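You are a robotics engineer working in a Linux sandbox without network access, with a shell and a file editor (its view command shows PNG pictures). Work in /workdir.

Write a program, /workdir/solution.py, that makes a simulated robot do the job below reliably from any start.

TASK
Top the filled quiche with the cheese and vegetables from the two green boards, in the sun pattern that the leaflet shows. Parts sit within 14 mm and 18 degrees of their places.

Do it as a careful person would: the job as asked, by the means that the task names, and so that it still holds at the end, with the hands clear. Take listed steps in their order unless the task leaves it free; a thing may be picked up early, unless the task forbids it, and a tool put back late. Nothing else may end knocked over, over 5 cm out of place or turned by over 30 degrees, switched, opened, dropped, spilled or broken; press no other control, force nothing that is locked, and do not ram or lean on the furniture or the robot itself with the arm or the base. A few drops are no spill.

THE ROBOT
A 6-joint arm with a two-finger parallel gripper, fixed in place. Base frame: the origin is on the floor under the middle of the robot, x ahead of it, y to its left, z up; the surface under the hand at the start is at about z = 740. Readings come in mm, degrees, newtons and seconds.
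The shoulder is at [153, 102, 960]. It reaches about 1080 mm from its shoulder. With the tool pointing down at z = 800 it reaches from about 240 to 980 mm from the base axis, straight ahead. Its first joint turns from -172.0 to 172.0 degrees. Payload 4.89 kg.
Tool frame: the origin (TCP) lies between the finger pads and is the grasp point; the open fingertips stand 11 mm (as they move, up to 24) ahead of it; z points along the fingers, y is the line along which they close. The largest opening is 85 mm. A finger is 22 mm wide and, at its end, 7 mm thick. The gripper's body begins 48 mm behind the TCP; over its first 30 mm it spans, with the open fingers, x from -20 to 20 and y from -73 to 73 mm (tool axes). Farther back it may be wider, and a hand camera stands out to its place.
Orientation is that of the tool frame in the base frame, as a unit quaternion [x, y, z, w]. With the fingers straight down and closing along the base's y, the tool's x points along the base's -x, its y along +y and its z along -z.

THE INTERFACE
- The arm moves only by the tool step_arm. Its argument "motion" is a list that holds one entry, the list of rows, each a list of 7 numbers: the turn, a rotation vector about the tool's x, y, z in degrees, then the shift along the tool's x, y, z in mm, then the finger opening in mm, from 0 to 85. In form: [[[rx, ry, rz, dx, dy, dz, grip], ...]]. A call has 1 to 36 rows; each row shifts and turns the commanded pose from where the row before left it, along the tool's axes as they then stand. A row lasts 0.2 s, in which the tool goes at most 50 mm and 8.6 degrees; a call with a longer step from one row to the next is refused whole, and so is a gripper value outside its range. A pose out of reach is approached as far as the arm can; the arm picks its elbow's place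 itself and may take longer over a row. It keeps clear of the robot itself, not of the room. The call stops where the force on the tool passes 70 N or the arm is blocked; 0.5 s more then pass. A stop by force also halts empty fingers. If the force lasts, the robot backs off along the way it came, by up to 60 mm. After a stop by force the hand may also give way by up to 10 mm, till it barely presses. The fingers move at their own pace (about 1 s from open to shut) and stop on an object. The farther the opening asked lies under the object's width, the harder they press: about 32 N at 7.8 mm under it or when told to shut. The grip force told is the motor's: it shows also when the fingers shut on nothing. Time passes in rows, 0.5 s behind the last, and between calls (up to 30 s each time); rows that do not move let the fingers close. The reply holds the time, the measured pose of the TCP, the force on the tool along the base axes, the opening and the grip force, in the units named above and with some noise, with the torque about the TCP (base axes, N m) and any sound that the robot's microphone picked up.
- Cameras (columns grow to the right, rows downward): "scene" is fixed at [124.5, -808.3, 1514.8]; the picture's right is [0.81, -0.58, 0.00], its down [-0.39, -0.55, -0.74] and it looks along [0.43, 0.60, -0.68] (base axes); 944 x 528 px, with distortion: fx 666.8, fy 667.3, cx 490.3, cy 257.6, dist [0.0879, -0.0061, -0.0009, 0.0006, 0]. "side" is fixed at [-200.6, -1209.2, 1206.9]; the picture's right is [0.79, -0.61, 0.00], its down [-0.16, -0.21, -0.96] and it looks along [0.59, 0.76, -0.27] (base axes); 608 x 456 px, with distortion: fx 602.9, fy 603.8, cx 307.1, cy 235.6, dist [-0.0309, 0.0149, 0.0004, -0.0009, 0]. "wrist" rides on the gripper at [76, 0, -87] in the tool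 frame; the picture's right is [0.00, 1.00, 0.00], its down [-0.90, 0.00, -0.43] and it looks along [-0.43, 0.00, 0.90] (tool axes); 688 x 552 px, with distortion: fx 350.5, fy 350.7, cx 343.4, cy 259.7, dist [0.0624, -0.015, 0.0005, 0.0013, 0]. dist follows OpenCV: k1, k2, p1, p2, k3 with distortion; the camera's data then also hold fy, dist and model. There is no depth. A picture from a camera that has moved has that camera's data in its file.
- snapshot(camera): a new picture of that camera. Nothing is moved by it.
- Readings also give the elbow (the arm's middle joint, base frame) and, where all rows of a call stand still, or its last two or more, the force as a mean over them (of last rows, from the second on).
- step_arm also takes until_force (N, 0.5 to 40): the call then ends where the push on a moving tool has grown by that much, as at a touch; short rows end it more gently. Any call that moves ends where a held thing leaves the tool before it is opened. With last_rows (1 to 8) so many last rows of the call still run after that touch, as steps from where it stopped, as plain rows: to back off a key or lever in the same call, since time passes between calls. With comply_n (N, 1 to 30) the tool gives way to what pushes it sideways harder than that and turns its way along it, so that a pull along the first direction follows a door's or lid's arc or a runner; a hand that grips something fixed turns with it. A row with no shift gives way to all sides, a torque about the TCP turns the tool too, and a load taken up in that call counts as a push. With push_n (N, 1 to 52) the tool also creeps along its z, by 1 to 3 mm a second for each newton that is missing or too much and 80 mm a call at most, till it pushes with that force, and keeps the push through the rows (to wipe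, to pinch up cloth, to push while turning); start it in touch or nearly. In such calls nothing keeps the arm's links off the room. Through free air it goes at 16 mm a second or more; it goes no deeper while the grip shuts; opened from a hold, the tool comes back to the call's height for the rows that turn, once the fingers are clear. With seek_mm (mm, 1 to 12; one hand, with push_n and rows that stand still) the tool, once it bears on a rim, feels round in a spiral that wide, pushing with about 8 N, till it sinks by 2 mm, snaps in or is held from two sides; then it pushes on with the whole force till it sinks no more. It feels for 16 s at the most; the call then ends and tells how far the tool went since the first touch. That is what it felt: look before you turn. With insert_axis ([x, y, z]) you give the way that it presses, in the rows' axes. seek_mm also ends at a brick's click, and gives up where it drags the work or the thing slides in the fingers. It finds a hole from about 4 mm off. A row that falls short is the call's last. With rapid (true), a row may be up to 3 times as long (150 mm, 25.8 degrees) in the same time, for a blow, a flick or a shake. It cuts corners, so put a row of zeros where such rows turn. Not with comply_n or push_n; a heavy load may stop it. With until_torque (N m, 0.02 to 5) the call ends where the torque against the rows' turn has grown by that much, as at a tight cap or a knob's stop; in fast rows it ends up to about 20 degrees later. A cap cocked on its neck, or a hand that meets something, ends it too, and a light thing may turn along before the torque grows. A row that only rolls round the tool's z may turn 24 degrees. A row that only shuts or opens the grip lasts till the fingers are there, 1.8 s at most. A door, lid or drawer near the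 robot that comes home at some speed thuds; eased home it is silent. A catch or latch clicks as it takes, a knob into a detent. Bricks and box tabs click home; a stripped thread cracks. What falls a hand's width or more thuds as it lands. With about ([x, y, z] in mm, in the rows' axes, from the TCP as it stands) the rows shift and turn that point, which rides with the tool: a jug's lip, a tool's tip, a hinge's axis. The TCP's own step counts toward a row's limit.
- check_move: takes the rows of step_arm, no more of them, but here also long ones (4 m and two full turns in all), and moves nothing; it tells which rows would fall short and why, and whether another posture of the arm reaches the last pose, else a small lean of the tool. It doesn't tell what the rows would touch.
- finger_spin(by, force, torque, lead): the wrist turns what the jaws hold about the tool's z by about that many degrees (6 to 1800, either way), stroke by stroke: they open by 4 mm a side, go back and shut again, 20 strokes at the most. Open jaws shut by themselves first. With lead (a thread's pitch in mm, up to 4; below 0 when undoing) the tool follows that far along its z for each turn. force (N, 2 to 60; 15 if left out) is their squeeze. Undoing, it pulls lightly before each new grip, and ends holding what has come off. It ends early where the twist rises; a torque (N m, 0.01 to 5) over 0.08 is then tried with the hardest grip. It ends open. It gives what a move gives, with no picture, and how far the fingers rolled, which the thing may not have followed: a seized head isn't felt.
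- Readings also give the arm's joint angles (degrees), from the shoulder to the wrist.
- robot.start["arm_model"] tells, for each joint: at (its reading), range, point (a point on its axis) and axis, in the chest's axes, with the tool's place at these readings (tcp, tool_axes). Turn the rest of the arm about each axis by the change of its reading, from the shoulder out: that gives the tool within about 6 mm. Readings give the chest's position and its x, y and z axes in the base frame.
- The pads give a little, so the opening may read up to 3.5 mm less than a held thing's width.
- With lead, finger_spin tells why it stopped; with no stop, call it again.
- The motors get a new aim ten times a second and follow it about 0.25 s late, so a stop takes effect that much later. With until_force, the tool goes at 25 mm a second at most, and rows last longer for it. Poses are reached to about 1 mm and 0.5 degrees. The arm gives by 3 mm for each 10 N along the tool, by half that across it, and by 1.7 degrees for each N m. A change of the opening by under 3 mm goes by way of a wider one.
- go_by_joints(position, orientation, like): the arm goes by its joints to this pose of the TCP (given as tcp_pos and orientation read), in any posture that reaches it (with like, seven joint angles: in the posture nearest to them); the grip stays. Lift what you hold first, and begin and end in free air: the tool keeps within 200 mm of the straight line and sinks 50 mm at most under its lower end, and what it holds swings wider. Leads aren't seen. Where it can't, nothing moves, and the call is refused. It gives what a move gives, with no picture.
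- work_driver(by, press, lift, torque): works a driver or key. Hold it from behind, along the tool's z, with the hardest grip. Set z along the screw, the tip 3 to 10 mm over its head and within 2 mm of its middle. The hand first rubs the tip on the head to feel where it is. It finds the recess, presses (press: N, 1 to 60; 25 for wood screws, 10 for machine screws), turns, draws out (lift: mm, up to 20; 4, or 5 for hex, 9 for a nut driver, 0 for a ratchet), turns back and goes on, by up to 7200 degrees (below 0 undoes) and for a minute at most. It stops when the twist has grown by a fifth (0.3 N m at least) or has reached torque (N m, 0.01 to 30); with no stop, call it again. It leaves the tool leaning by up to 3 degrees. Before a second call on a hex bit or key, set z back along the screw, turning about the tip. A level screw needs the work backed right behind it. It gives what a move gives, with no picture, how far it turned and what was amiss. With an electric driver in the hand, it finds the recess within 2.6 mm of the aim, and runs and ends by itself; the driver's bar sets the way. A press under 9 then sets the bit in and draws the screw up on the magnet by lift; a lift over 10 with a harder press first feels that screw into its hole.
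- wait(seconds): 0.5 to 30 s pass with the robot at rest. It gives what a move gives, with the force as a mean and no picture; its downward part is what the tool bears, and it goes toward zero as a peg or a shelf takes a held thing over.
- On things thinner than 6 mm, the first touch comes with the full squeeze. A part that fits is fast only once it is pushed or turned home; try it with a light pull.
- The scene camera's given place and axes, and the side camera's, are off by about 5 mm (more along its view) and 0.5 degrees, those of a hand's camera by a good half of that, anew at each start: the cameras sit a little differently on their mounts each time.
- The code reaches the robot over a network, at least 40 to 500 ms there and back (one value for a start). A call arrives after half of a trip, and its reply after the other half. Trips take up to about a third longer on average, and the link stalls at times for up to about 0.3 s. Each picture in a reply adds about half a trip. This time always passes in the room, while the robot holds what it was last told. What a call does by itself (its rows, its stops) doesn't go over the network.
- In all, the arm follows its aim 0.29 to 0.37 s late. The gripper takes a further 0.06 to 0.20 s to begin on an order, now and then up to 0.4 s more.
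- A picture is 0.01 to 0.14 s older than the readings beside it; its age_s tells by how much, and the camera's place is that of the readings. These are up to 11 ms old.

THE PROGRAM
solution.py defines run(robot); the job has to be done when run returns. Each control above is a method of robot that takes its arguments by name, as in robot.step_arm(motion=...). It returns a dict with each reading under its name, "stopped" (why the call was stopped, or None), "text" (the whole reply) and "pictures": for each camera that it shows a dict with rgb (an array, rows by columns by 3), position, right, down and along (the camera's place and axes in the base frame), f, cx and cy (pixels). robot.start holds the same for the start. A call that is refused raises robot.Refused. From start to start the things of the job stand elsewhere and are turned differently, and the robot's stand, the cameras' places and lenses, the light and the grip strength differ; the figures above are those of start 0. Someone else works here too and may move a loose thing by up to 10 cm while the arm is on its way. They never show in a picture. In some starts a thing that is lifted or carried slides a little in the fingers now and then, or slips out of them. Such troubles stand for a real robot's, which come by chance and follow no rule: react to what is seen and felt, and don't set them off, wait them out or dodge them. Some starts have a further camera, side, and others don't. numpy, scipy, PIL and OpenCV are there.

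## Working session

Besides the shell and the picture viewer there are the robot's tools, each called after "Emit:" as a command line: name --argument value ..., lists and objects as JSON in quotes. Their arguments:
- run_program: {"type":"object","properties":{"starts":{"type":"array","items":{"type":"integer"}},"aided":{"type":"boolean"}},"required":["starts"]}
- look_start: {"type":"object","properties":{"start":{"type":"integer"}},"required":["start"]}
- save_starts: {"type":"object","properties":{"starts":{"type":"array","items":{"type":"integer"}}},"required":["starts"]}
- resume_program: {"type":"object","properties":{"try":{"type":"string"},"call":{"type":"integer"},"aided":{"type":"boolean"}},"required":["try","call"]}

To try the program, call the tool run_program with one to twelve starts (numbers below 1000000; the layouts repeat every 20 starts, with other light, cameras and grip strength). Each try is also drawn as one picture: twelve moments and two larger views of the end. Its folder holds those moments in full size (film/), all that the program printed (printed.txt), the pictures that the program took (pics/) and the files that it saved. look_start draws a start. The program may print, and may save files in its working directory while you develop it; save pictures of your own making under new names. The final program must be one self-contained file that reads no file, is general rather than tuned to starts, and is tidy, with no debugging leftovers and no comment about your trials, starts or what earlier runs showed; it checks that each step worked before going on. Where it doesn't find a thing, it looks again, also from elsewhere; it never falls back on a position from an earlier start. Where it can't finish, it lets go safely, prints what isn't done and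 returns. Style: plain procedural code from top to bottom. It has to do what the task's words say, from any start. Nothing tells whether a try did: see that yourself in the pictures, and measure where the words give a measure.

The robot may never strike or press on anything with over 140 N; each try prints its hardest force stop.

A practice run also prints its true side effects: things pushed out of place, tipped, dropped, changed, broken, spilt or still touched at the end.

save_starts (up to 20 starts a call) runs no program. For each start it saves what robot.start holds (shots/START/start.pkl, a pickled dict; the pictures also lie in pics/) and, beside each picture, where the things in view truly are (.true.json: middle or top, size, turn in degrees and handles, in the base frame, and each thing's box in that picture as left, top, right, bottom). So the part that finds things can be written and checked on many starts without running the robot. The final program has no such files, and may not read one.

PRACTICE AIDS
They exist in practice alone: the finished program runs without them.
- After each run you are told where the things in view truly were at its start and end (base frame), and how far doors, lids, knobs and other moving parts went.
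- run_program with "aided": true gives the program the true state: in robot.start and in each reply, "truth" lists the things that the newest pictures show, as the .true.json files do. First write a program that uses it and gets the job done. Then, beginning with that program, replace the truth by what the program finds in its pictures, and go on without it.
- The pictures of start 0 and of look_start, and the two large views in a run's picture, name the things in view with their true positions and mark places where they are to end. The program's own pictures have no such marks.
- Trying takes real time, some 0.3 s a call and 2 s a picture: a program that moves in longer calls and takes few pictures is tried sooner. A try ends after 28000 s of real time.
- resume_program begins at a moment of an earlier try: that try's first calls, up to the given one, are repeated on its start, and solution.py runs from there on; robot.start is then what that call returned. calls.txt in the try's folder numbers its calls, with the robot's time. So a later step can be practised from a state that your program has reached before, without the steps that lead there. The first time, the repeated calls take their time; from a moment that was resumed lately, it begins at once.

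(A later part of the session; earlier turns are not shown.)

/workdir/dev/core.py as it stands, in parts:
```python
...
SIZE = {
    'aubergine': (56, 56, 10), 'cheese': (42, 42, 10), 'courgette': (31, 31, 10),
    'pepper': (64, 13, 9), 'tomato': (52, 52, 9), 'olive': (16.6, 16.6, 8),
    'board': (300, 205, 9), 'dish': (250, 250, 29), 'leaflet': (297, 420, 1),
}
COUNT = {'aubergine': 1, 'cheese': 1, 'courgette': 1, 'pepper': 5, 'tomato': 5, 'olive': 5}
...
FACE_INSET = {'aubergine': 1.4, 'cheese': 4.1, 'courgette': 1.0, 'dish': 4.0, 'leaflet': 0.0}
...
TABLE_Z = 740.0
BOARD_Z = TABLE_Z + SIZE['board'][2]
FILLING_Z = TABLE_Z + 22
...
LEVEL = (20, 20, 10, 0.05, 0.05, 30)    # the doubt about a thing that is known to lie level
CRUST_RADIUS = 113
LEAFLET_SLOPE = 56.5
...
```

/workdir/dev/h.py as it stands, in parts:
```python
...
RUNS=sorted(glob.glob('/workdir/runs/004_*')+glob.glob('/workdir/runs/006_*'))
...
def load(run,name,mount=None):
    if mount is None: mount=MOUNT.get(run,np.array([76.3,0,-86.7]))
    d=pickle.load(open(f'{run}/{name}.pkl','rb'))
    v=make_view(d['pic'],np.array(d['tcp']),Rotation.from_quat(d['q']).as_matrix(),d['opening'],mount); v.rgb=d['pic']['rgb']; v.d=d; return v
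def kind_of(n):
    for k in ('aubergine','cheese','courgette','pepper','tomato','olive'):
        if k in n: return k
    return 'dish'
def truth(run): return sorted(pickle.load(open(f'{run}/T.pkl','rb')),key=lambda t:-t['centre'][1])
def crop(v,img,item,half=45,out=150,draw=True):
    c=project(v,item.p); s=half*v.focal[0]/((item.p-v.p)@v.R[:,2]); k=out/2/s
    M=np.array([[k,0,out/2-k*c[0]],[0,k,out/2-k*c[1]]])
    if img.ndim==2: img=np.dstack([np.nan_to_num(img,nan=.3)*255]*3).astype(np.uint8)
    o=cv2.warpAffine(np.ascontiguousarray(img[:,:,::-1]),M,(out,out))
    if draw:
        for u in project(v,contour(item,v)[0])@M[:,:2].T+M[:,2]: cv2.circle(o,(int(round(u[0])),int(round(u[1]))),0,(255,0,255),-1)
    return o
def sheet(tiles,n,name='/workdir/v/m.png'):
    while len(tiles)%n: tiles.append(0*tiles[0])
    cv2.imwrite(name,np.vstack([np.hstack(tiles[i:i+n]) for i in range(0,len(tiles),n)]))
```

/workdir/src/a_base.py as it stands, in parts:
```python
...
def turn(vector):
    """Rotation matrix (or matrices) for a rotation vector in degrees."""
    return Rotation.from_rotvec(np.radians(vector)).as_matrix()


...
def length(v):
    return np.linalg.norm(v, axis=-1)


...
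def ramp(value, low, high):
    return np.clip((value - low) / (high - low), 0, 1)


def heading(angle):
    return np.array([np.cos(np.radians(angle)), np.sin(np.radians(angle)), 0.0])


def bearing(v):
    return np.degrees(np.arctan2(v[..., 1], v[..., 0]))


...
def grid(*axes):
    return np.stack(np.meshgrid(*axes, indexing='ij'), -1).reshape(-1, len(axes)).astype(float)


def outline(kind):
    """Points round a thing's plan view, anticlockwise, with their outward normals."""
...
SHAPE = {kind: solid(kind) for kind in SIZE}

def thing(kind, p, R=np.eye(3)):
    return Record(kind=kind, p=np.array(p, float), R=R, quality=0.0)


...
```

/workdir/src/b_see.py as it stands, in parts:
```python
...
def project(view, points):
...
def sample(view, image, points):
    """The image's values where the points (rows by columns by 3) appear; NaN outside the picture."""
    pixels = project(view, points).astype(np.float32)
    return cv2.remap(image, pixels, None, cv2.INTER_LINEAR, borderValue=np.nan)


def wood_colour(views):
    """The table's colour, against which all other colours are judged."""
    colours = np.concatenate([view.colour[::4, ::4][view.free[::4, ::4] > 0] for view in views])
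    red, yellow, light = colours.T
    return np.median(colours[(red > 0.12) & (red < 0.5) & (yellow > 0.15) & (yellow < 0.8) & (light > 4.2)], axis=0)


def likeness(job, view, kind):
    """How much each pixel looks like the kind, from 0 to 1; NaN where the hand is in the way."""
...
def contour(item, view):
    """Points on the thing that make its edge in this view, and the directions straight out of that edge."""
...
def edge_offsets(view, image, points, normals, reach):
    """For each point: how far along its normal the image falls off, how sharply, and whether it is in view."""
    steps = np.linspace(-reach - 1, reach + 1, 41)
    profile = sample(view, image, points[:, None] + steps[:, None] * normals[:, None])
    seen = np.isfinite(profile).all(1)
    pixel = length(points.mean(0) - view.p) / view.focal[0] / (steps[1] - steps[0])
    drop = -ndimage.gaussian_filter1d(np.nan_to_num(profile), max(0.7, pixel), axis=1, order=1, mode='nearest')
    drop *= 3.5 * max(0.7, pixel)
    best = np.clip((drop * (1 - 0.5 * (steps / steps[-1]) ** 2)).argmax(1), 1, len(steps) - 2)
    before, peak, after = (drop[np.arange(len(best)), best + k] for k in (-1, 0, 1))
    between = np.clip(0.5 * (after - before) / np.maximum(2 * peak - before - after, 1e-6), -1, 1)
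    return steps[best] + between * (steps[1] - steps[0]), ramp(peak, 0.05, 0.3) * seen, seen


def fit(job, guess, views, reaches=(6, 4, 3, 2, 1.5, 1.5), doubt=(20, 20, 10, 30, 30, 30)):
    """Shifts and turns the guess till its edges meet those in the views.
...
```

```bash
cd /workdir; python - <<'E'
import json,glob
for s in range(20):
    f=glob.glob(f'shots/{s}/pics/*scene*.true.json')+glob.glob(f'shots/{s}/*scene*.true.json')
    T=json.load(open(f[0])); T=T if isinstance(T,list) else T.get('things',T)
    print(s,[(t['name'][:8],t['centre'],t['yaw']) for t in T if not any(k in t['name'] for k in ('slice','pepper','olive'))])
E
cat >> src/b_see.py <<'E'
# ---------------------------------------------------------------- finding things

def gap(item, points):
    """Distance from the thing to the points; below 0 inside it."""
    x, y, z = np.moveaxis((points - item.p) @ item.R, -1, 0)
    long, wide, thick = np.array(SIZE[item.kind]) / 2
    if item.kind == 'leaflet':    # with its prop, a wedge that ends under its top edge
        slope = np.radians(LEAFLET_SLOPE)
        return np.maximum.reduce([z, abs(y) - wide, abs(x) - long, (x - long) * np.cos(slope) - z * np.sin(slope) - 25])
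    if item.kind == 'pepper':
        s = np.minimum(abs(x) / long, 1)
        side = np.maximum.reduce([abs(x) - long, y - 5.5 - 1.4 * s * s, 5.6 * s ** 2.5 - 6.7 - y])
    elif long == wide:
        side = np.hypot(x, y) - long
    else:
        side = np.maximum(abs(x) - long, abs(y) - wide)
    distance = corner(side, abs(z) - thick)
    if item.kind == 'dish':
        hollow = corner(side + long - CRUST_RADIUS, FILLING_Z - item.p[2] - z)
        distance = np.maximum(distance, -hollow)
    return distance


def corner(a, b):
    """Distance from the overlap of two regions that meet at a right angle, given the distances from each."""
    return np.hypot(np.maximum(a, 0), np.maximum(b, 0)) + np.minimum(np.maximum(a, b), 0)


def floor_plan(centre, half, step):
    """A level grid of points round the centre, rows along x and columns along y."""
    xs, ys = (np.arange(-(h // step), h // step + 1) * step for h in half)
    return grid(xs, ys, (0,)).reshape(len(xs), len(ys), 3) + centre


def sightings(job, view, kind, plan):
    """Places on the plan where the view shows a patch of the kind's colour and outline, the likeliest first."""
    step = plan[1, 0, 0] - plan[0, 0, 0]
    patch = sample(view, likeness(job, view, kind), plan)
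    inner, outer = np.nan_to_num(patch), cv2.erode(np.nan_to_num(patch, nan=0.5), np.ones((3, 3)))
    stencil = floor_plan(np.zeros(3), (SIZE[kind][0] / 2 + 5 * step,) * 2, step)
    yaws = range(0, 180, 15) if kind == 'pepper' else (0,)
    scores = []
    for yaw in yaws:
        depth = gap(thing(kind, (0, 0, 0), turn(yaw * Z)), stencil) if kind == 'pepper' else (
            length(stencil) - SIZE[kind][0] / 2 + FACE_INSET.get(kind, -1.5))
        face, ring = depth < (-3 if kind == 'olive' else -1), (depth > 0.3 * step) & (depth < 2.2 * step)
        scores.append(cv2.filter2D(inner, -1, face / face.sum()) - cv2.filter2D(outer, -1, ring / ring.sum()))
    score = np.max(scores, axis=0)
    peaks = np.argwhere((score > 0.3) & (score == ndimage.maximum_filter(score, int(SIZE[kind][1] / step) | 1)))
    found = []
    for i, j in peaks:
        found.append(thing(kind, plan[i, j], turn(yaws[int(np.argmax([s[i, j] for s in scores]))] * Z)))
        found[-1].quality = float(score[i, j])
    return sorted(found, key=lambda item: -item.quality)


def shows(job, view, item):
    """Whether the view has a clear sight of the thing's middle."""
    sight = np.linspace(item.p, view.p, 60)
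    return (np.isfinite(sample(view, likeness(job, view, item.kind), item.p[None, None])).all()
            and gap(job.leaflet, sight).min() > 3)


def on_table(job, points):
    """How far the points lie inside the table's outline."""
    return (job.table.half - abs((points - job.table.p) @ job.table.R)[..., :2]).min(-1)


def same_part(a, b):
    return a.kind == b.kind and (gap(a, b.p) < 3 or length(a.p - b.p) < 12)


def spot(job, views, kind, centre, half):
    """The parts of one kind that the views show in an area, the surest first."""
    plan = floor_plan(centre * (1, 1, 0), half, 1.5)
    plan[..., 2] = BOARD_Z + 3 + 18 * ramp(-length((plan - job.dish.p)[..., :2]), -150, -115)
    seeds = []
    for view in views:
        seeds += [seed for seed in sightings(job, view, kind, plan)[:60]
                  if on_table(job, seed.p) > -12 and shows(job, view, seed)][:COUNT[kind] + 5]
    found = []
    for seed in sorted(seeds, key=lambda item: -item.quality):
        if any(same_part(item, seed) and item.quality > 0.6 for item in found):
            continue
        near = sorted((view for view in views if shows(job, view, seed)), key=lambda view: length(view.p - seed.p))[:3]
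        ways = (0, 180) if kind == 'pepper' else (0,)
        starts = [thing(kind, seed.p, seed.R @ turn(end * Z)) for end in ways]
        fits = [fit(job, start, near, doubt=doubt) for start in starts for doubt in (LEVEL, (20, 20, 3, 20, 20, 20))]
        item = max(fits, key=lambda item: item.quality)
        if item.quality > 0.35 and TABLE_Z - 8 < item.p[2] < FILLING_Z + 45:
            found.append(item)
    parts = []
    for item in sorted(found, key=lambda item: -item.quality):
        if not any(same_part(part, item) for part in parts):
            parts.append(item)
    return parts


def spot_dish(job, views):
    plan = floor_plan(np.array([700, 0, FILLING_Z + 7]), (400, 700), 4.0)
    seeds = [seed for view in views for seed in sightings(job, view, 'dish', plan)[:2]]
    fits = [refit(job, thing('dish', (*seed.p[:2], TABLE_Z + SIZE['dish'][2] / 2)), views) for seed in seeds]
    return max((item for item in fits if item.quality > 0.4), key=lambda item: item.quality, default=None)


def refit(job, item, views):
    """Fits a thing that can only slide and turn on the table."""
    return fit(job, item, views, (12, 8, 5, 4, 4), (5, 5, 0.02, 0.02, 0.02, 2))


def mosaic(job, views, kind, plan):
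    """The mean likeness of the plan's points over the views that show them."""
    patches = np.array([sample(view, likeness(job, view, kind), plan) for view in views])
    return np.nansum(patches, axis=0) / np.maximum(np.isfinite(patches).sum(0), 1)


def regions(mask, plan):
    """The points of each connected region of the mask, the largest region first."""
    labels, count = ndimage.label(ndimage.binary_opening(mask, iterations=2))
    return [plan[labels == k] for k in np.argsort(-np.bincount(labels.ravel())[1:])[:3] + 1]


def rectangle(points):
    """Middle, axes (x along the longer side) and half sides of the tightest rectangle round the points."""
    middle, sides, angle = cv2.minAreaRect(points[:, :2].astype(np.float32))
    return Record(p=np.r_[middle, TABLE_Z], R=turn((angle + 90 * (sides[1] > sides[0])) * Z),
                  half=np.sort(sides)[::-1] / 2)


def spot_boards(job, views):
    plan = floor_plan(np.r_[job.dish.p[:2], BOARD_Z], (500, 700), 2.0)
    boxes = [rectangle(points) for points in regions(mosaic(job, views, 'board', plan) > 0.5, plan)]
    boards = [refit(job, thing('board', box.p + SIZE['board'][2] / 2 * Z, box.R), views) for box in boxes
              if np.abs(2 * box.half - SIZE['board'][:2]).max() < 25]
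    return [board for board in boards if board.quality > 0.4]


def spot_table(job, views):
    plan = floor_plan(np.r_[job.dish.p[:2], TABLE_Z], (700, 900), 2.0)
    wood = [points for points in regions(mosaic(job, views, 'table', plan) > 0.5, plan)
            if length(points - job.dish.p).min() < 300]
    return rectangle(np.concatenate(wood)) if wood else None


def spot_leaflet(job, views):
    """The leaflet, from its lower edge: the near border of the big white patch behind the dish."""
    plan = floor_plan(np.r_[job.dish.p[:2] + (280, 0), TABLE_Z], (150, 400), 2.0)
    rise = SIZE['leaflet'][0] / 2 * np.array([np.cos(np.radians(LEAFLET_SLOPE)), 0, np.sin(np.radians(LEAFLET_SLOPE))])
    white = ndimage.binary_closing(mosaic(job, views, 'leaflet', plan) > 0.5, iterations=3)
    for points in regions(white, plan)[:1]:
        yaw = min(range(-35, 36), key=lambda a: np.ptp(np.sort(points @ heading(a))[10:1000]))
        R = turn(yaw * Z)
        local = points @ R
        foot = np.sort(local[:, 0])[40]
        ends = local[local[:, 0] < foot + 12, 1]
        guess = thing('leaflet', R @ (np.array([foot, (ends.min() + ends.max()) / 2, TABLE_Z]) + rise),
                      R @ turn(-LEAFLET_SLOPE * Y))
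        if abs(np.ptp(ends) - SIZE['leaflet'][1]) < 50:
            return refit(job, guess, views)
    return None


E
cat > dev/t7.py <<'E'
from h import *
tiles=[]
for run in RUNS:
    t0=time.time()
    V=[load(run,f'sv{i}') for i in range(6)]
    job=Record(wood=wood_colour(V[1:2]))
    T=truth(run); q=[t for t in T if 'quiche' in t['name']][0]
    job.dish=spot_dish(job,V[1:2]); e1=job.dish.p-q['centre']; job.dish=refit(job,job.dish,V)
    job.boards=spot_boards(job,V); job.table=spot_table(job,V); job.leaflet=spot_leaflet(job,V)
    print(run[-7:],'dish',e1[:2].round(1),(job.dish.p-q['centre'])[:2].round(1),round(job.dish.quality,2),q['yaw'],'boards',[(round(b.quality,2),round(bearing(b.R[:,0])%180)) for b in job.boards],'table',(job.table.p-job.dish.p)[:2].round(),job.table.half.round(),round(bearing(job.table.R[:,0])%180,1),'leaf',job.leaflet and (round(job.leaflet.quality,2),round(bearing(job.leaflet.R[:,0]))))
    parts=[]; msg=''
    for k in COUNT:
        F=spot(job,V,k,job.dish.p+(50,0,0),(400,630)); parts+=F[:COUNT[k]]
        msg+=' %s %s'%(k[:3],' '.join('%.2f'%f.quality for f in F[max(0,COUNT[k]-1):COUNT[k]+1])+('' if len(F)>=COUNT[k] else 'FEW'))
    err=[min([length(p.p-t['centre']) for p in parts if p.kind==kind_of(t['name'])]+[99]) for t in T if t is not q]
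    print('   ',msg,'| err',np.sort(err)[-3:].round(1),round(time.time()-t0,1))
    if run[-2:] in sys.argv[1:]:
      for v in V:
        im=np.ascontiguousarray(v.rgb[:,:,::-1]); im[v.free==0,2]=120
        for it in parts+job.boards+[job.dish,job.leaflet]:
            for u in project(v,contour(it,v)[0]): cv2.circle(im,(int(u[0]),int(u[1])),1,(255,0,255),-1)
        tiles.append(im)
if tiles: sheet(tiles,3)
E
python dev/t7.py 27
```

```text
0 [('filled q', [637.0, -112.0, 754.0], -86.0)]
1 [('filled q', [676.0, -100.0, 754.0], -90.0)]
2 [('filled q', [687.0, -60.0, 754.0], -95.0)]
3 [('filled q', [626.0, 0.0, 754.0], -90.0)]
4 [('filled q', [776.0, 0.0, 754.0], -90.0)]
5 [('filled q', [749.0, -43.0, 754.0], -87.0)]
6 [('filled q', [726.0, -100.0, 754.0], -90.0)]
7 [('filled q', [744.0, -94.0, 754.0], -92.0)]
8 [('filled q', [759.0, -105.0, 754.0], -89.0)]
9 [('filled q', [726.0, 0.0, 754.0], -90.0)]
10 [('filled q', [626.0, 0.0, 754.0], -90.0)]
11 [('filled q', [676.0, -150.0, 754.0], -90.0)]
12 [('filled q', [711.0, -5.0, 754.0], 1.0)]
13 [('filled q', [772.0, 16.0, 754.0], -90.0)]
14 [('filled q', [767.0, -34.0, 754.0], -89.0)]
15 [('filled q', [776.0, 50.0, 754.0], -90.0)]
16 [('filled q', [667.0, -47.0, 754.0], -84.0)]
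17 [('filled q', [678.0, -58.0, 754.0], -91.0)]
18 [('filled q', [776.0, -50.0, 754.0], -90.0)]
19 [('filled q', [750.0, -84.0, 754.0], -92.0)]
_start1 dish [-2.3  1.5] [-1.5  1.2] 0.78 -90.0 boards [(0.78, 0), (0.59, 7)] table [168.  31.] [599. 398.] 90.0 leaf (0.86, 16)
     aub 0.99 0.65 che 0.99 0.40 cou 0.99 0.65 pep FEW tom 0.97 oli 0.89 0.76 | err [11.1 11.9 99. ] 34.1
start18 dish [-0.3 -1. ] [ 1.4 -0.6] 0.74 -90.0 boards [(0.86, 180), (0.79, 0)] table [169.  30.] [600. 399.] 90.0 leaf (0.91, -7)
     aub 0.99 0.62 che 0.83 0.39 cou 1.00 0.64 pep 0.89 tom 0.92 oli 0.74 0.71 | err [ 5.3 74.3 77.4] 33.0
_start9 dish [-0.8 -0.2] [ 0.8 -0.5] 0.67 -90.0 boards [(0.75, 0), (0.69, 0)] table [169.  33.] [601. 399.] 90.0 leaf (0.85, 6)
     aub 0.97 0.36 che 0.95 0.45 cou 0.96 0.57 pep 0.91 tom 0.95 oli 0.73 0.71 | err [ 7.4 64.5 99. ] 33.7
start20 dish [-0.4  0.3] [0.5 1. ] 0.77 -86.0 boards [(0.74, 180), (0.64, 180)] table [159.  43.] [601. 401.] 90.0 leaf (0.77, -4)
     aub 0.98 0.51 che 0.74 cou 0.96 0.60 pep 0.92 tom 0.96 oli 0.74 0.73 | err [ 3.4  4.6 99. ] 34.2
start22 dish [-0.  -1.6] [ 0.8 -1.5] 0.79 -95.0 boards [(0.81, 1), (0.66, 180)] table [160.  41.] [601. 400.] 90.0 leaf (0.81, -10)
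     aub 1.00 che 0.96 0.45 cou 0.94 0.61 pep 0.87 0.62 tom 0.97 oli 0.71 0.70 | err [ 4.1  5.4 99. ] 35.1
start23 dish [ 0.  -0.8] [ 1.3 -0.5] 0.76 -90.0 boards [(0.82, 178), (0.78, 0)] table [170.  31.] [601. 400.] 90.0 leaf (0.9, 4)
     aub 0.99 0.62 che 0.99 0.56 cou 0.87 0.61 pep 0.90 tom 0.96 oli 0.93 0.79 | err [2.5 2.6 3.9] 32.9
start24 dish [-2.7 -0.2] [-1.3  0.2] 0.76 -90.0 boards [(0.78, 180), (0.53, 177)] table [168.  31.] [599. 398.] 90.0 leaf (0.83, 10)
     aub 1.00 0.66 che 0.98 0.47 cou 0.99 0.59 pep 0.75 tom 0.97 oli 0.94 0.72 | err [8.2 8.3 9.5] 31.3
start25 dish [-2.3  0.9] [-0.9  1. ] 0.7 -87.0 boards [(0.79, 0), (0.67, 1)] table [145.  24.] [600. 397.] 90.0 leaf (0.86, -1)
     aub 0.99 0.67 che 0.98 0.60 cou 0.97 0.61 pep 0.90 tom 0.97 oli 0.72 0.71 | err [ 8.3 10.2 99. ] 31.2
start26 dish [-0.3  3. ] [0.9 3.4] 0.73 -90.0 boards [(0.74, 180), (0.8, 179)] table [172.  32.] [600. 402.] 90.0 leaf (0.66, 12)
     aub 1.00 0.57 che 0.96 0.47 cou 0.98 0.56 pep 0.95 tom 0.95 oli 0.75 0.71 | err [ 6.9 14.2 99. ] 31.6
start27 dish [-1.1 -0.6] [0.6 0.1] 0.73 -92.0 boards [(0.84, 0), (0.79, 3)] table [152.  26.] [600. 400.] 90.0 leaf (0.76, 4)
     aub 0.97 0.47 che 0.99 0.61 cou 0.96 0.51 pep 0.90 tom 0.99 oli 0.76 0.72 | err [ 3.5 10.7 99. ] 33.3
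start28 dish [-1.6 -0.7] [-0.2 -0.3] 0.73 -89.0 boards [(0.8, 180), (0.75, 179)] table [136.  36.] [600. 398.] 90.0 leaf (0.9, 4)
     aub 0.99 0.41 che 0.97 0.59 cou 0.99 0.47 pep 0.64 tom 0.97 oli 0.77 0.76 | err [ 6.1 11.3 99. ] 33.6
start30 dish [-2.2  0.1] [-0.4  0.5] 0.66 -90.0 boards [(0.76, 180), (0.61, 179)] table [168.  32.] [600. 398.] 90.0 leaf (0.89, 2)
     aub 0.99 0.52 che 0.99 0.50 cou 0.98 0.57 pep 0.39 tom 0.90 oli 0.73 0.73 | err [ 4.6  8.9 99. ] 31.8
start31 dish [-0.4 -0.5] [ 0.9 -0.1] 0.74 -90.0 boards [(0.83, 180), (0.81, 0)] table [170.  31.] [601. 400.] 90.0 leaf (0.87, -5)
     aub 1.00 0.61 che 0.96 0.53 cou 0.99 0.61 pep 0.88 tom 0.95 oli 0.75 0.70 | err [ 6.1 99.  99. ] 32.2
```

```bash
cd /workdir; cat > dev/t8.py <<'E'
from h import *
tiles=[]; k=sys.argv[1]
for run in RUNS[:int(sys.argv[2])]:
    V=[load(run,f'sv{i}') for i in range(6)]
    job=Record(wood=wood_colour(V[1:2]))
    T=truth(run)
    job.dish=spot_dish(job,V[1:2]); job.table=spot_table(job,V); job.leaflet=spot_leaflet(job,V)
    F=spot(job,V,k,job.dish.p+(50,0,0),(400,630))[:COUNT[k]+1]
    for t in T:
        if kind_of(t['name'])==k and min(length(f.p-t['centre']) for f in F)>15: F.append(thing(k,t['centre']))
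    F=(F+[F[-1]]*9)[:COUNT[k]+3]
    for f in F:
        v=min([v for v in V if shows(job,v,f)] or V,key=lambda v:length(v.p-f.p))
        h=SIZE[k][0]/2+14
        a=crop(v,v.rgb,f,h,110,False); cv2.putText(a,'%.2f %d'%(f.quality,f.p[2]),(2,12),0,.4,(255,255,255))
        tiles+=[a,crop(v,likeness(job,v,k),f,h,110)]
sheet(tiles,2*COUNT[k]+6)
E
python dev/t8.py olive 13; ls shots/12 shots/12/pics
```

```text
shots/12:
pics
start.pkl

shots/12/pics:
000_scene.json
000_scene.png
000_scene.true.json
000_side.json
000_side.png
000_side.true.json
000_wrist.json
000_wrist.png
000_wrist.true.json
```

View /workdir/v/m.png

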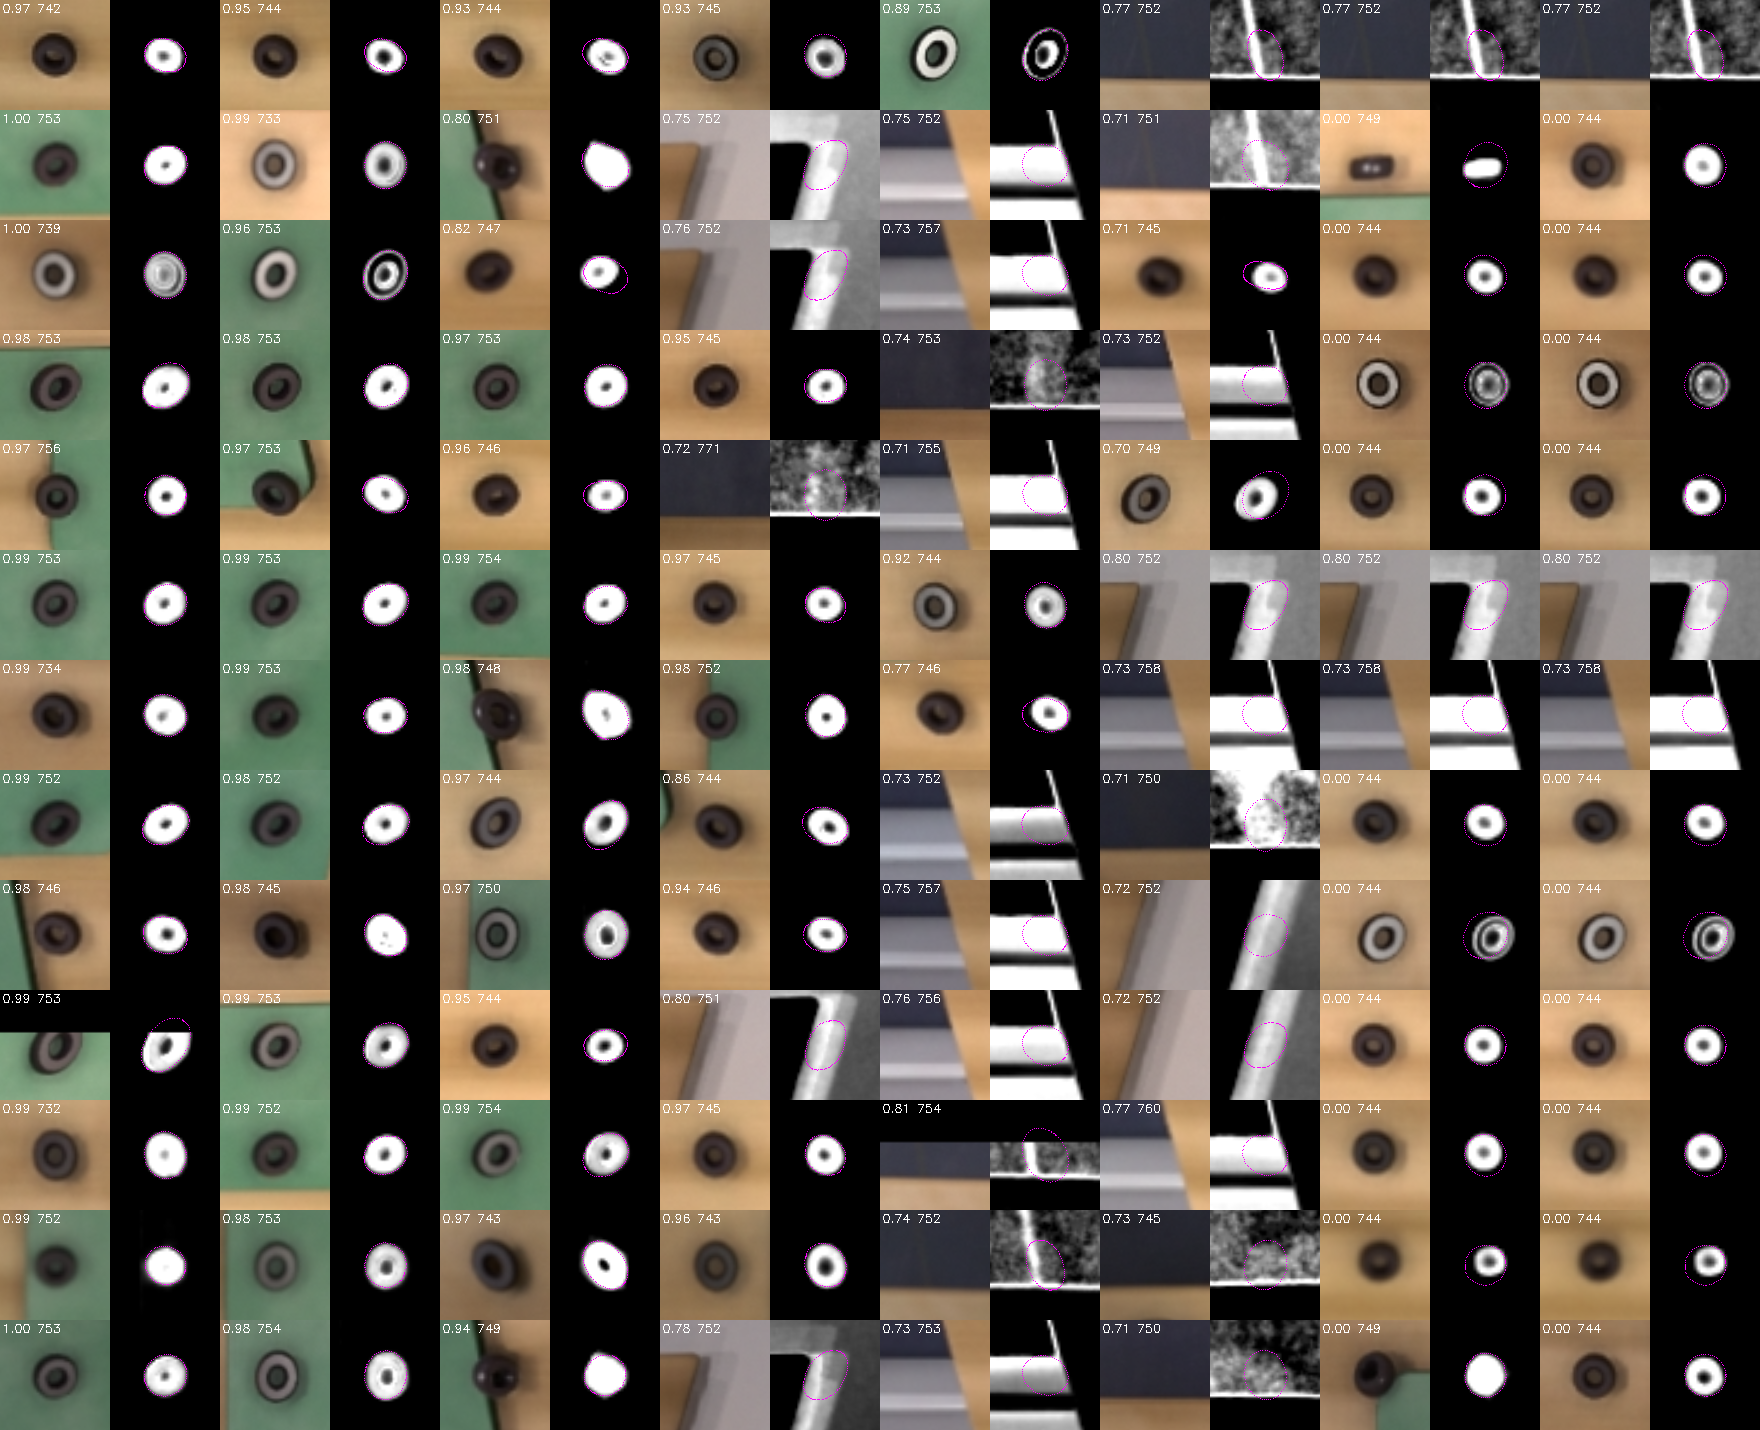

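Emit:
look_start --start 12

```text
clock: 0.0
tcp_pos: [333.7, -407.2, 1006.7]
orientation: [0.0, 1.0, 0.0, 0.0]
force: [-0.1, -0.8, 0.2]
ft_torque: [0.03, 0.02, 0.02]
opening: 85.5
finger_force: 0.0
joint angles: [-72.0, 0.6, 0.0, 109.7, 110.3, 90.0, -72.0]
elbow: [67.2, -1.8, 1385.1]
chest position: [-0.1, -0.2, 959.9]
chest axes: [[1.0, 0.0004, 0.0], [-0.0004, 1.0, 0.0], [0.0, 0.0, 1.0]]
pictures: runs/007_start12/pics/000_scene.png, runs/007_start12/pics/000_wrist.png, runs/007_start12/pics/000_side.png
```

View /workdir/runs/007_start12/pics/000_scene.png

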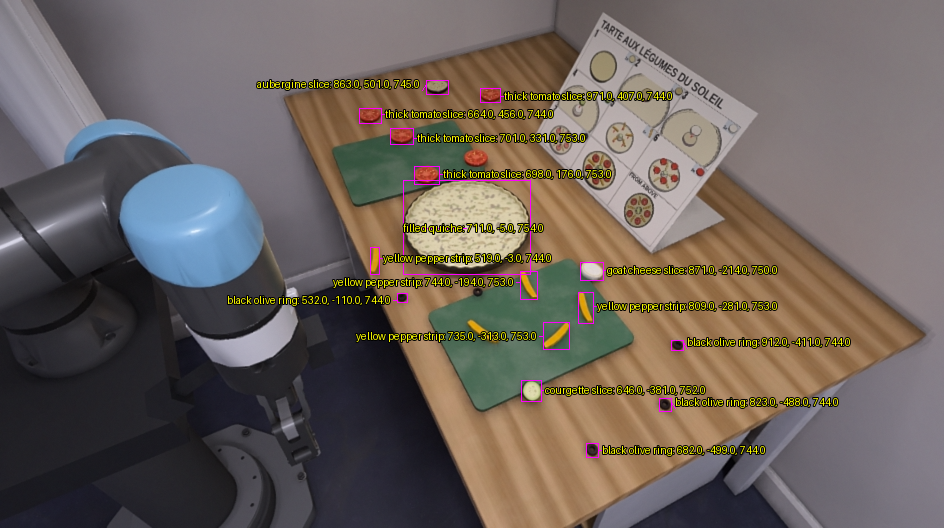

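```bash
cd /workdir; python - <<'E'
s=open('src/b_see.py').read()
s=s.replace("ramp(peak, 0.05, 0.3) * seen","ramp(peak, 0.05, 0.4) * seen")
old=s[s.index("def spot(job"):s.index("def spot_dish(")]
new='''def spot(job, views, kind, centre, half):
    """The parts of one kind that the views show in an area, the surest first."""
    plan = floor_plan(centre * (1, 1, 0), half, 1.5)
    plan[..., 2] = BOARD_Z + 18 * ramp(-length((plan - job.dish.p)[..., :2]), -150, -115)
    seeds = []
    for view in views:
        seeds += [seed for seed in sightings(job, view, kind, plan)
                  if on_table(job, seed.p) > -4 and shows(job, view, seed)][:COUNT[kind] + 3]
    found = []
    for seed in sorted(seeds, key=lambda item: -item.quality):
        if any(same_part(item, seed) and item.quality > 0.7 for item in found):
            continue
        near = sorted((view for view in views if shows(job, view, seed)), key=lambda view: length(view.p - seed.p))[:3]
        starts = [thing(kind, seed.p, seed.R @ turn(end * Z)) for end in ((0, 180) if kind == 'pepper' else (0,))]
        item = max((fit(job, start, near, (6, 4, 3, 2), (20, 20, 1.5, 10, 10, 20)) for start in starts),
                   key=lambda item: item.quality)
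        if item.quality > 0.35 and on_table(job, item.p) > -3 and TABLE_Z - 5 < item.p[2] < FILLING_Z + 45:
            found.append(item)
    parts = []
    for item in sorted(found, key=lambda item: -item.quality):
        if not any(same_part(part, item) for part in parts):
            parts.append(item)
    return parts


'''
s=s.replace(old,new)
s=s.replace("cv2.filter2D(inner, -1, face / face.sum()) - cv2.filter2D(outer, -1, ring / ring.sum())","cv2.filter2D(inner, -1, np.float32(face / face.sum()))\n                      - cv2.filter2D(outer, -1, np.float32(ring / ring.sum()))")
open('src/b_see.py','w').write(s)
E
python dev/t7.py 27 | grep -v dish; python -m cProfile -s cumtime dev/t8.py pepper 4 | head -30 | cut -c1-140
```

```text
     aub 0.91 0.65 che 0.97 cou 0.98 0.49 pep 0.65 tom 0.95 oli 0.78 0.63 | err [3.3 5.3 6.4] 28.2
     aub 0.99 0.38 che 0.64 0.37 cou 0.99 0.52 pep 0.70 tom 0.93 oli 0.59 0.57 | err [ 4.3  5.1 73.4] 27.2
     aub 0.96 che 0.73 cou 0.90 0.50 pep 0.82 tom 0.92 oli 0.72 0.68 | err [3.8 4.5 4.8] 28.3
     aub 0.97 0.44 che 0.89 cou 0.95 0.57 pep 0.88 tom 0.95 oli 0.42 0.39 | err [ 3.6  3.8 99. ] 27.9
     aub 0.98 che 0.82 cou 0.90 0.48 pep 0.85 tom 0.96 oli 0.90 0.68 | err [4.6 4.9 5.2] 27.1
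     aub 0.96 0.58 che 0.97 0.44 cou 0.86 0.52 pep 0.70 tom 0.95 oli 0.88 0.70 | err [3.2 3.4 3.9] 27.3
     aub 0.99 0.65 che 0.94 cou 0.98 0.51 pep 0.77 tom 0.92 oli 0.89 0.62 | err [4.8 5.3 5.4] 26.7
     aub 0.97 0.60 che 0.96 0.48 cou 0.93 0.55 pep 0.85 tom 0.91 oli 0.91 0.61 | err [5.4 5.6 5.9] 27.2
     aub 1.00 0.57 che 0.93 cou 0.96 0.47 pep 0.94 0.41 tom 0.83 oli 0.66 0.65 | err [ 6.6  6.9 99. ] 27.2
     aub 0.95 0.37 che 0.75 0.46 cou 0.75 0.46 pep 0.85 tom 0.98 oli 0.87 | err [4.7 5.3 6.1] 27.4
     aub 0.98 0.36 che 0.95 cou 0.97 0.43 pep 0.60 tom 0.92 oli 0.89 | err [4.1 4.4 4.9] 27.4
     aub 0.96 0.55 che 0.77 cou 0.96 0.48 pep FEW tom 0.85 oli 0.70 0.43 | err [ 4.8  7.  99. ] 27.9
     aub 0.99 0.59 che 0.92 cou 0.98 0.59 pep 0.77 tom 0.94 oli 0.87 0.59 | err [2.2 4.4 5.2] 27.3
         864337 function calls (846972 primitive calls) in 72.370 seconds

   Ordered by: cumulative time

   ncalls  tottime  percall  cumtime  percall filename:lineno(function)
    396/1    0.004    0.000   72.371   72.371 {built-in method builtins.exec}
        1    0.006    0.006   72.371   72.371 t8.py:1(<module>)
        4    0.026    0.007   67.067   16.767 core.py:354(spot)
       28    0.154    0.005   66.518    2.376 core.py:315(sightings)
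      584   64.190    0.110   64.190    0.110 {filter2D}
     1505    0.026    0.000    3.839    0.003 core.py:144(sample)
     1697    3.237    0.002    3.612    0.002 core.py:134(project)
        4    0.012    0.003    2.902    0.726 core.py:418(spot_table)
        8    0.019    0.002    2.809    0.351 core.py:391(mosaic)
       57    0.004    0.000    1.524    0.027 __init__.py:1(<module>)
       54    0.048    0.001    0.880    0.016 core.py:210(fit)
     9082    0.725    0.000    0.725    0.000 {method 'reduce' of 'numpy.ufunc' objects}
    491/1    0.004    0.000    0.679    0.679 <frozen importlib._bootstrap>:1349(_find_and_load)
    490/1    0.003    0.000    0.679    0.679 <frozen importlib._bootstrap>:1304(_find_and_load_unlocked)
    470/1    0.002    0.000    0.679    0.679 <frozen importlib._bootstrap>:911(_load_unlocked)
    382/1    0.001    0.000    0.679    0.679 <frozen importlib._bootstrap_external>:1017(exec_module)
   1163/3    0.002    0.000    0.678    0.226 <frozen importlib._bootstrap>:480(_call_with_frames_removed)
        1    0.000    0.000    0.677    0.677 h.py:1(<module>)
2594/1442    0.002    0.000    0.641    0.000 {built-in method builtins.max}
       69    0.000    0.000    0.638    0.009 core.py:368(<genexpr>)
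        4    0.001    0.000    0.588    0.147 core.py:425(spot_leaflet)
  977/652    0.002    0.000    0.515    0.001 <frozen importlib._bootstrap>:1398(_handle_fromlist)
     1013    0.308    0.000    0.488    0.000 core.py:157(likeness)
        2    0.001    0.000    0.484    0.242 core.py:1(<module>)
      524    0.079    0.000    0.476    0.001 core.py:196(edge_offsets)
```

```bash
cd /workdir; python - <<'E'
s=open('src/b_see.py').read()
old=s[s.index("def sightings("):s.index("def shows(")]
new='''def sightings(job, view, kind, plan):
    """Places on the plan where the view shows a patch of the kind's colour and outline, the likeliest first."""
    step, shape, inset = plan[1, 0, 0] - plan[0, 0, 0], SHAPE[kind], FACE_INSET.get(kind, -1.5)
    patch = sample(view, likeness(job, view, kind), plan)
    inner, outer = np.nan_to_num(patch), cv2.erode(np.nan_to_num(patch, nan=0.5), np.ones((3, 3)))
    span = int(SIZE[kind][1] / step) | 1
    cells = np.argwhere(cv2.blur(inner, (span, span)) > 0.25)
    yaws = np.arange(0, 360, 12) if kind == 'pepper' else np.zeros(1)
    scores = np.zeros((len(yaws), len(cells)))
    for score, yaw in zip(scores, yaws):
        for image, offset, sign in ((inner, -max(inset, 0) - 1.7 * step, 1), (outer, step - inset, -1)):
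            ring = np.round((shape.rim + offset * shape.rim_normals)[::2] @ turn(-yaw * Z) / step).astype(int)
            for i, j, _ in ring:
                score += sign * image.take((cells[:, 0] + i) * image.shape[1] + cells[:, 1] + j, mode='clip') / len(ring)
    best = np.zeros(patch.shape)
    best[tuple(cells.T)] = scores.max(0)
    peaks = ((best > 0.3) & (best == ndimage.maximum_filter(best, span)))[tuple(cells.T)]
    found = [thing(kind, plan[i, j], turn(yaws[score.argmax()] * Z), score.max())
             for (i, j), score in zip(cells[peaks], scores.T[peaks])]
    return sorted(found, key=lambda item: -item.quality)


'''
s=s.replace(old,new)
open('src/b_see.py','w').write(s)
s=open('src/a_base.py').read()
s=s.replace("def thing(kind, p, R=np.eye(3)):","def thing(kind, p, R=np.eye(3), quality=0.0):").replace("R=R, quality=0.0)","R=R, quality=quality)")
open('src/a_base.py','w').write(s)
E
python dev/t7.py 27 | grep -v dish; python dev/t8.py olive 13
```

```text
     aub 0.98 0.61 che 0.97 cou 0.98 0.68 pep 0.81 tom 0.94 oli 0.73 0.50 | err [3.3 5.1 6.4] 5.6
     aub 0.99 0.58 che 0.64 cou 0.97 0.62 pep 0.85 tom 0.93 oli 0.43 0.42 | err [4.3 5.1 5.6] 5.0
     aub 0.96 che 0.73 cou 0.89 0.36 pep 0.88 tom 0.92 oli 0.72 | err [4.  4.5 4.8] 4.6
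     aub 0.97 0.38 che 0.74 cou 0.95 0.58 pep 0.87 tom 0.96 oli 0.41 0.39 | err [ 3.7  3.8 99. ] 4.8
     aub 0.98 che 0.82 cou 0.90 0.41 pep 0.82 tom 0.96 oli 0.90 0.68 | err [4.5 4.8 5.2] 5.1
     aub 0.96 0.54 che 0.97 0.43 cou 0.86 0.44 pep 0.70 tom 0.95 oli 0.88 | err [3.2 3.4 3.9] 5.3
     aub 0.99 0.59 che 0.94 cou 0.98 0.41 pep 0.84 tom 0.92 oli 0.89 | err [2.8 5.4 5.6] 4.9
     aub 0.97 0.60 che 0.96 0.48 cou 0.93 0.67 pep 0.88 0.48 tom 0.91 oli 0.91 0.67 | err [5.2 5.4 5.9] 5.1
     aub 1.00 0.61 che 0.93 cou 0.96 0.50 pep 0.95 tom 0.82 oli 0.45 | err [6.6 6.9 9.9] 4.9
     aub 0.95 0.37 che 0.78 0.46 cou 0.75 0.45 pep 0.58 tom 0.98 oli 0.87 | err [4.7 5.5 6.1] 5.2
     aub 0.97 0.36 che 0.95 cou 0.97 0.53 pep 0.64 tom 0.92 oli 0.89 | err [4.1 4.3 4.9] 5.5
     aub 0.96 che 0.78 cou 0.96 0.52 pep FEW tom 0.86 oli 0.70 | err [ 4.8  6.5 99. ] 4.6
     aub 0.99 0.56 che 0.93 cou 0.97 0.55 pep 0.81 tom 0.94 oli 0.79 | err [1.8 4.4 5.2] 4.9
```

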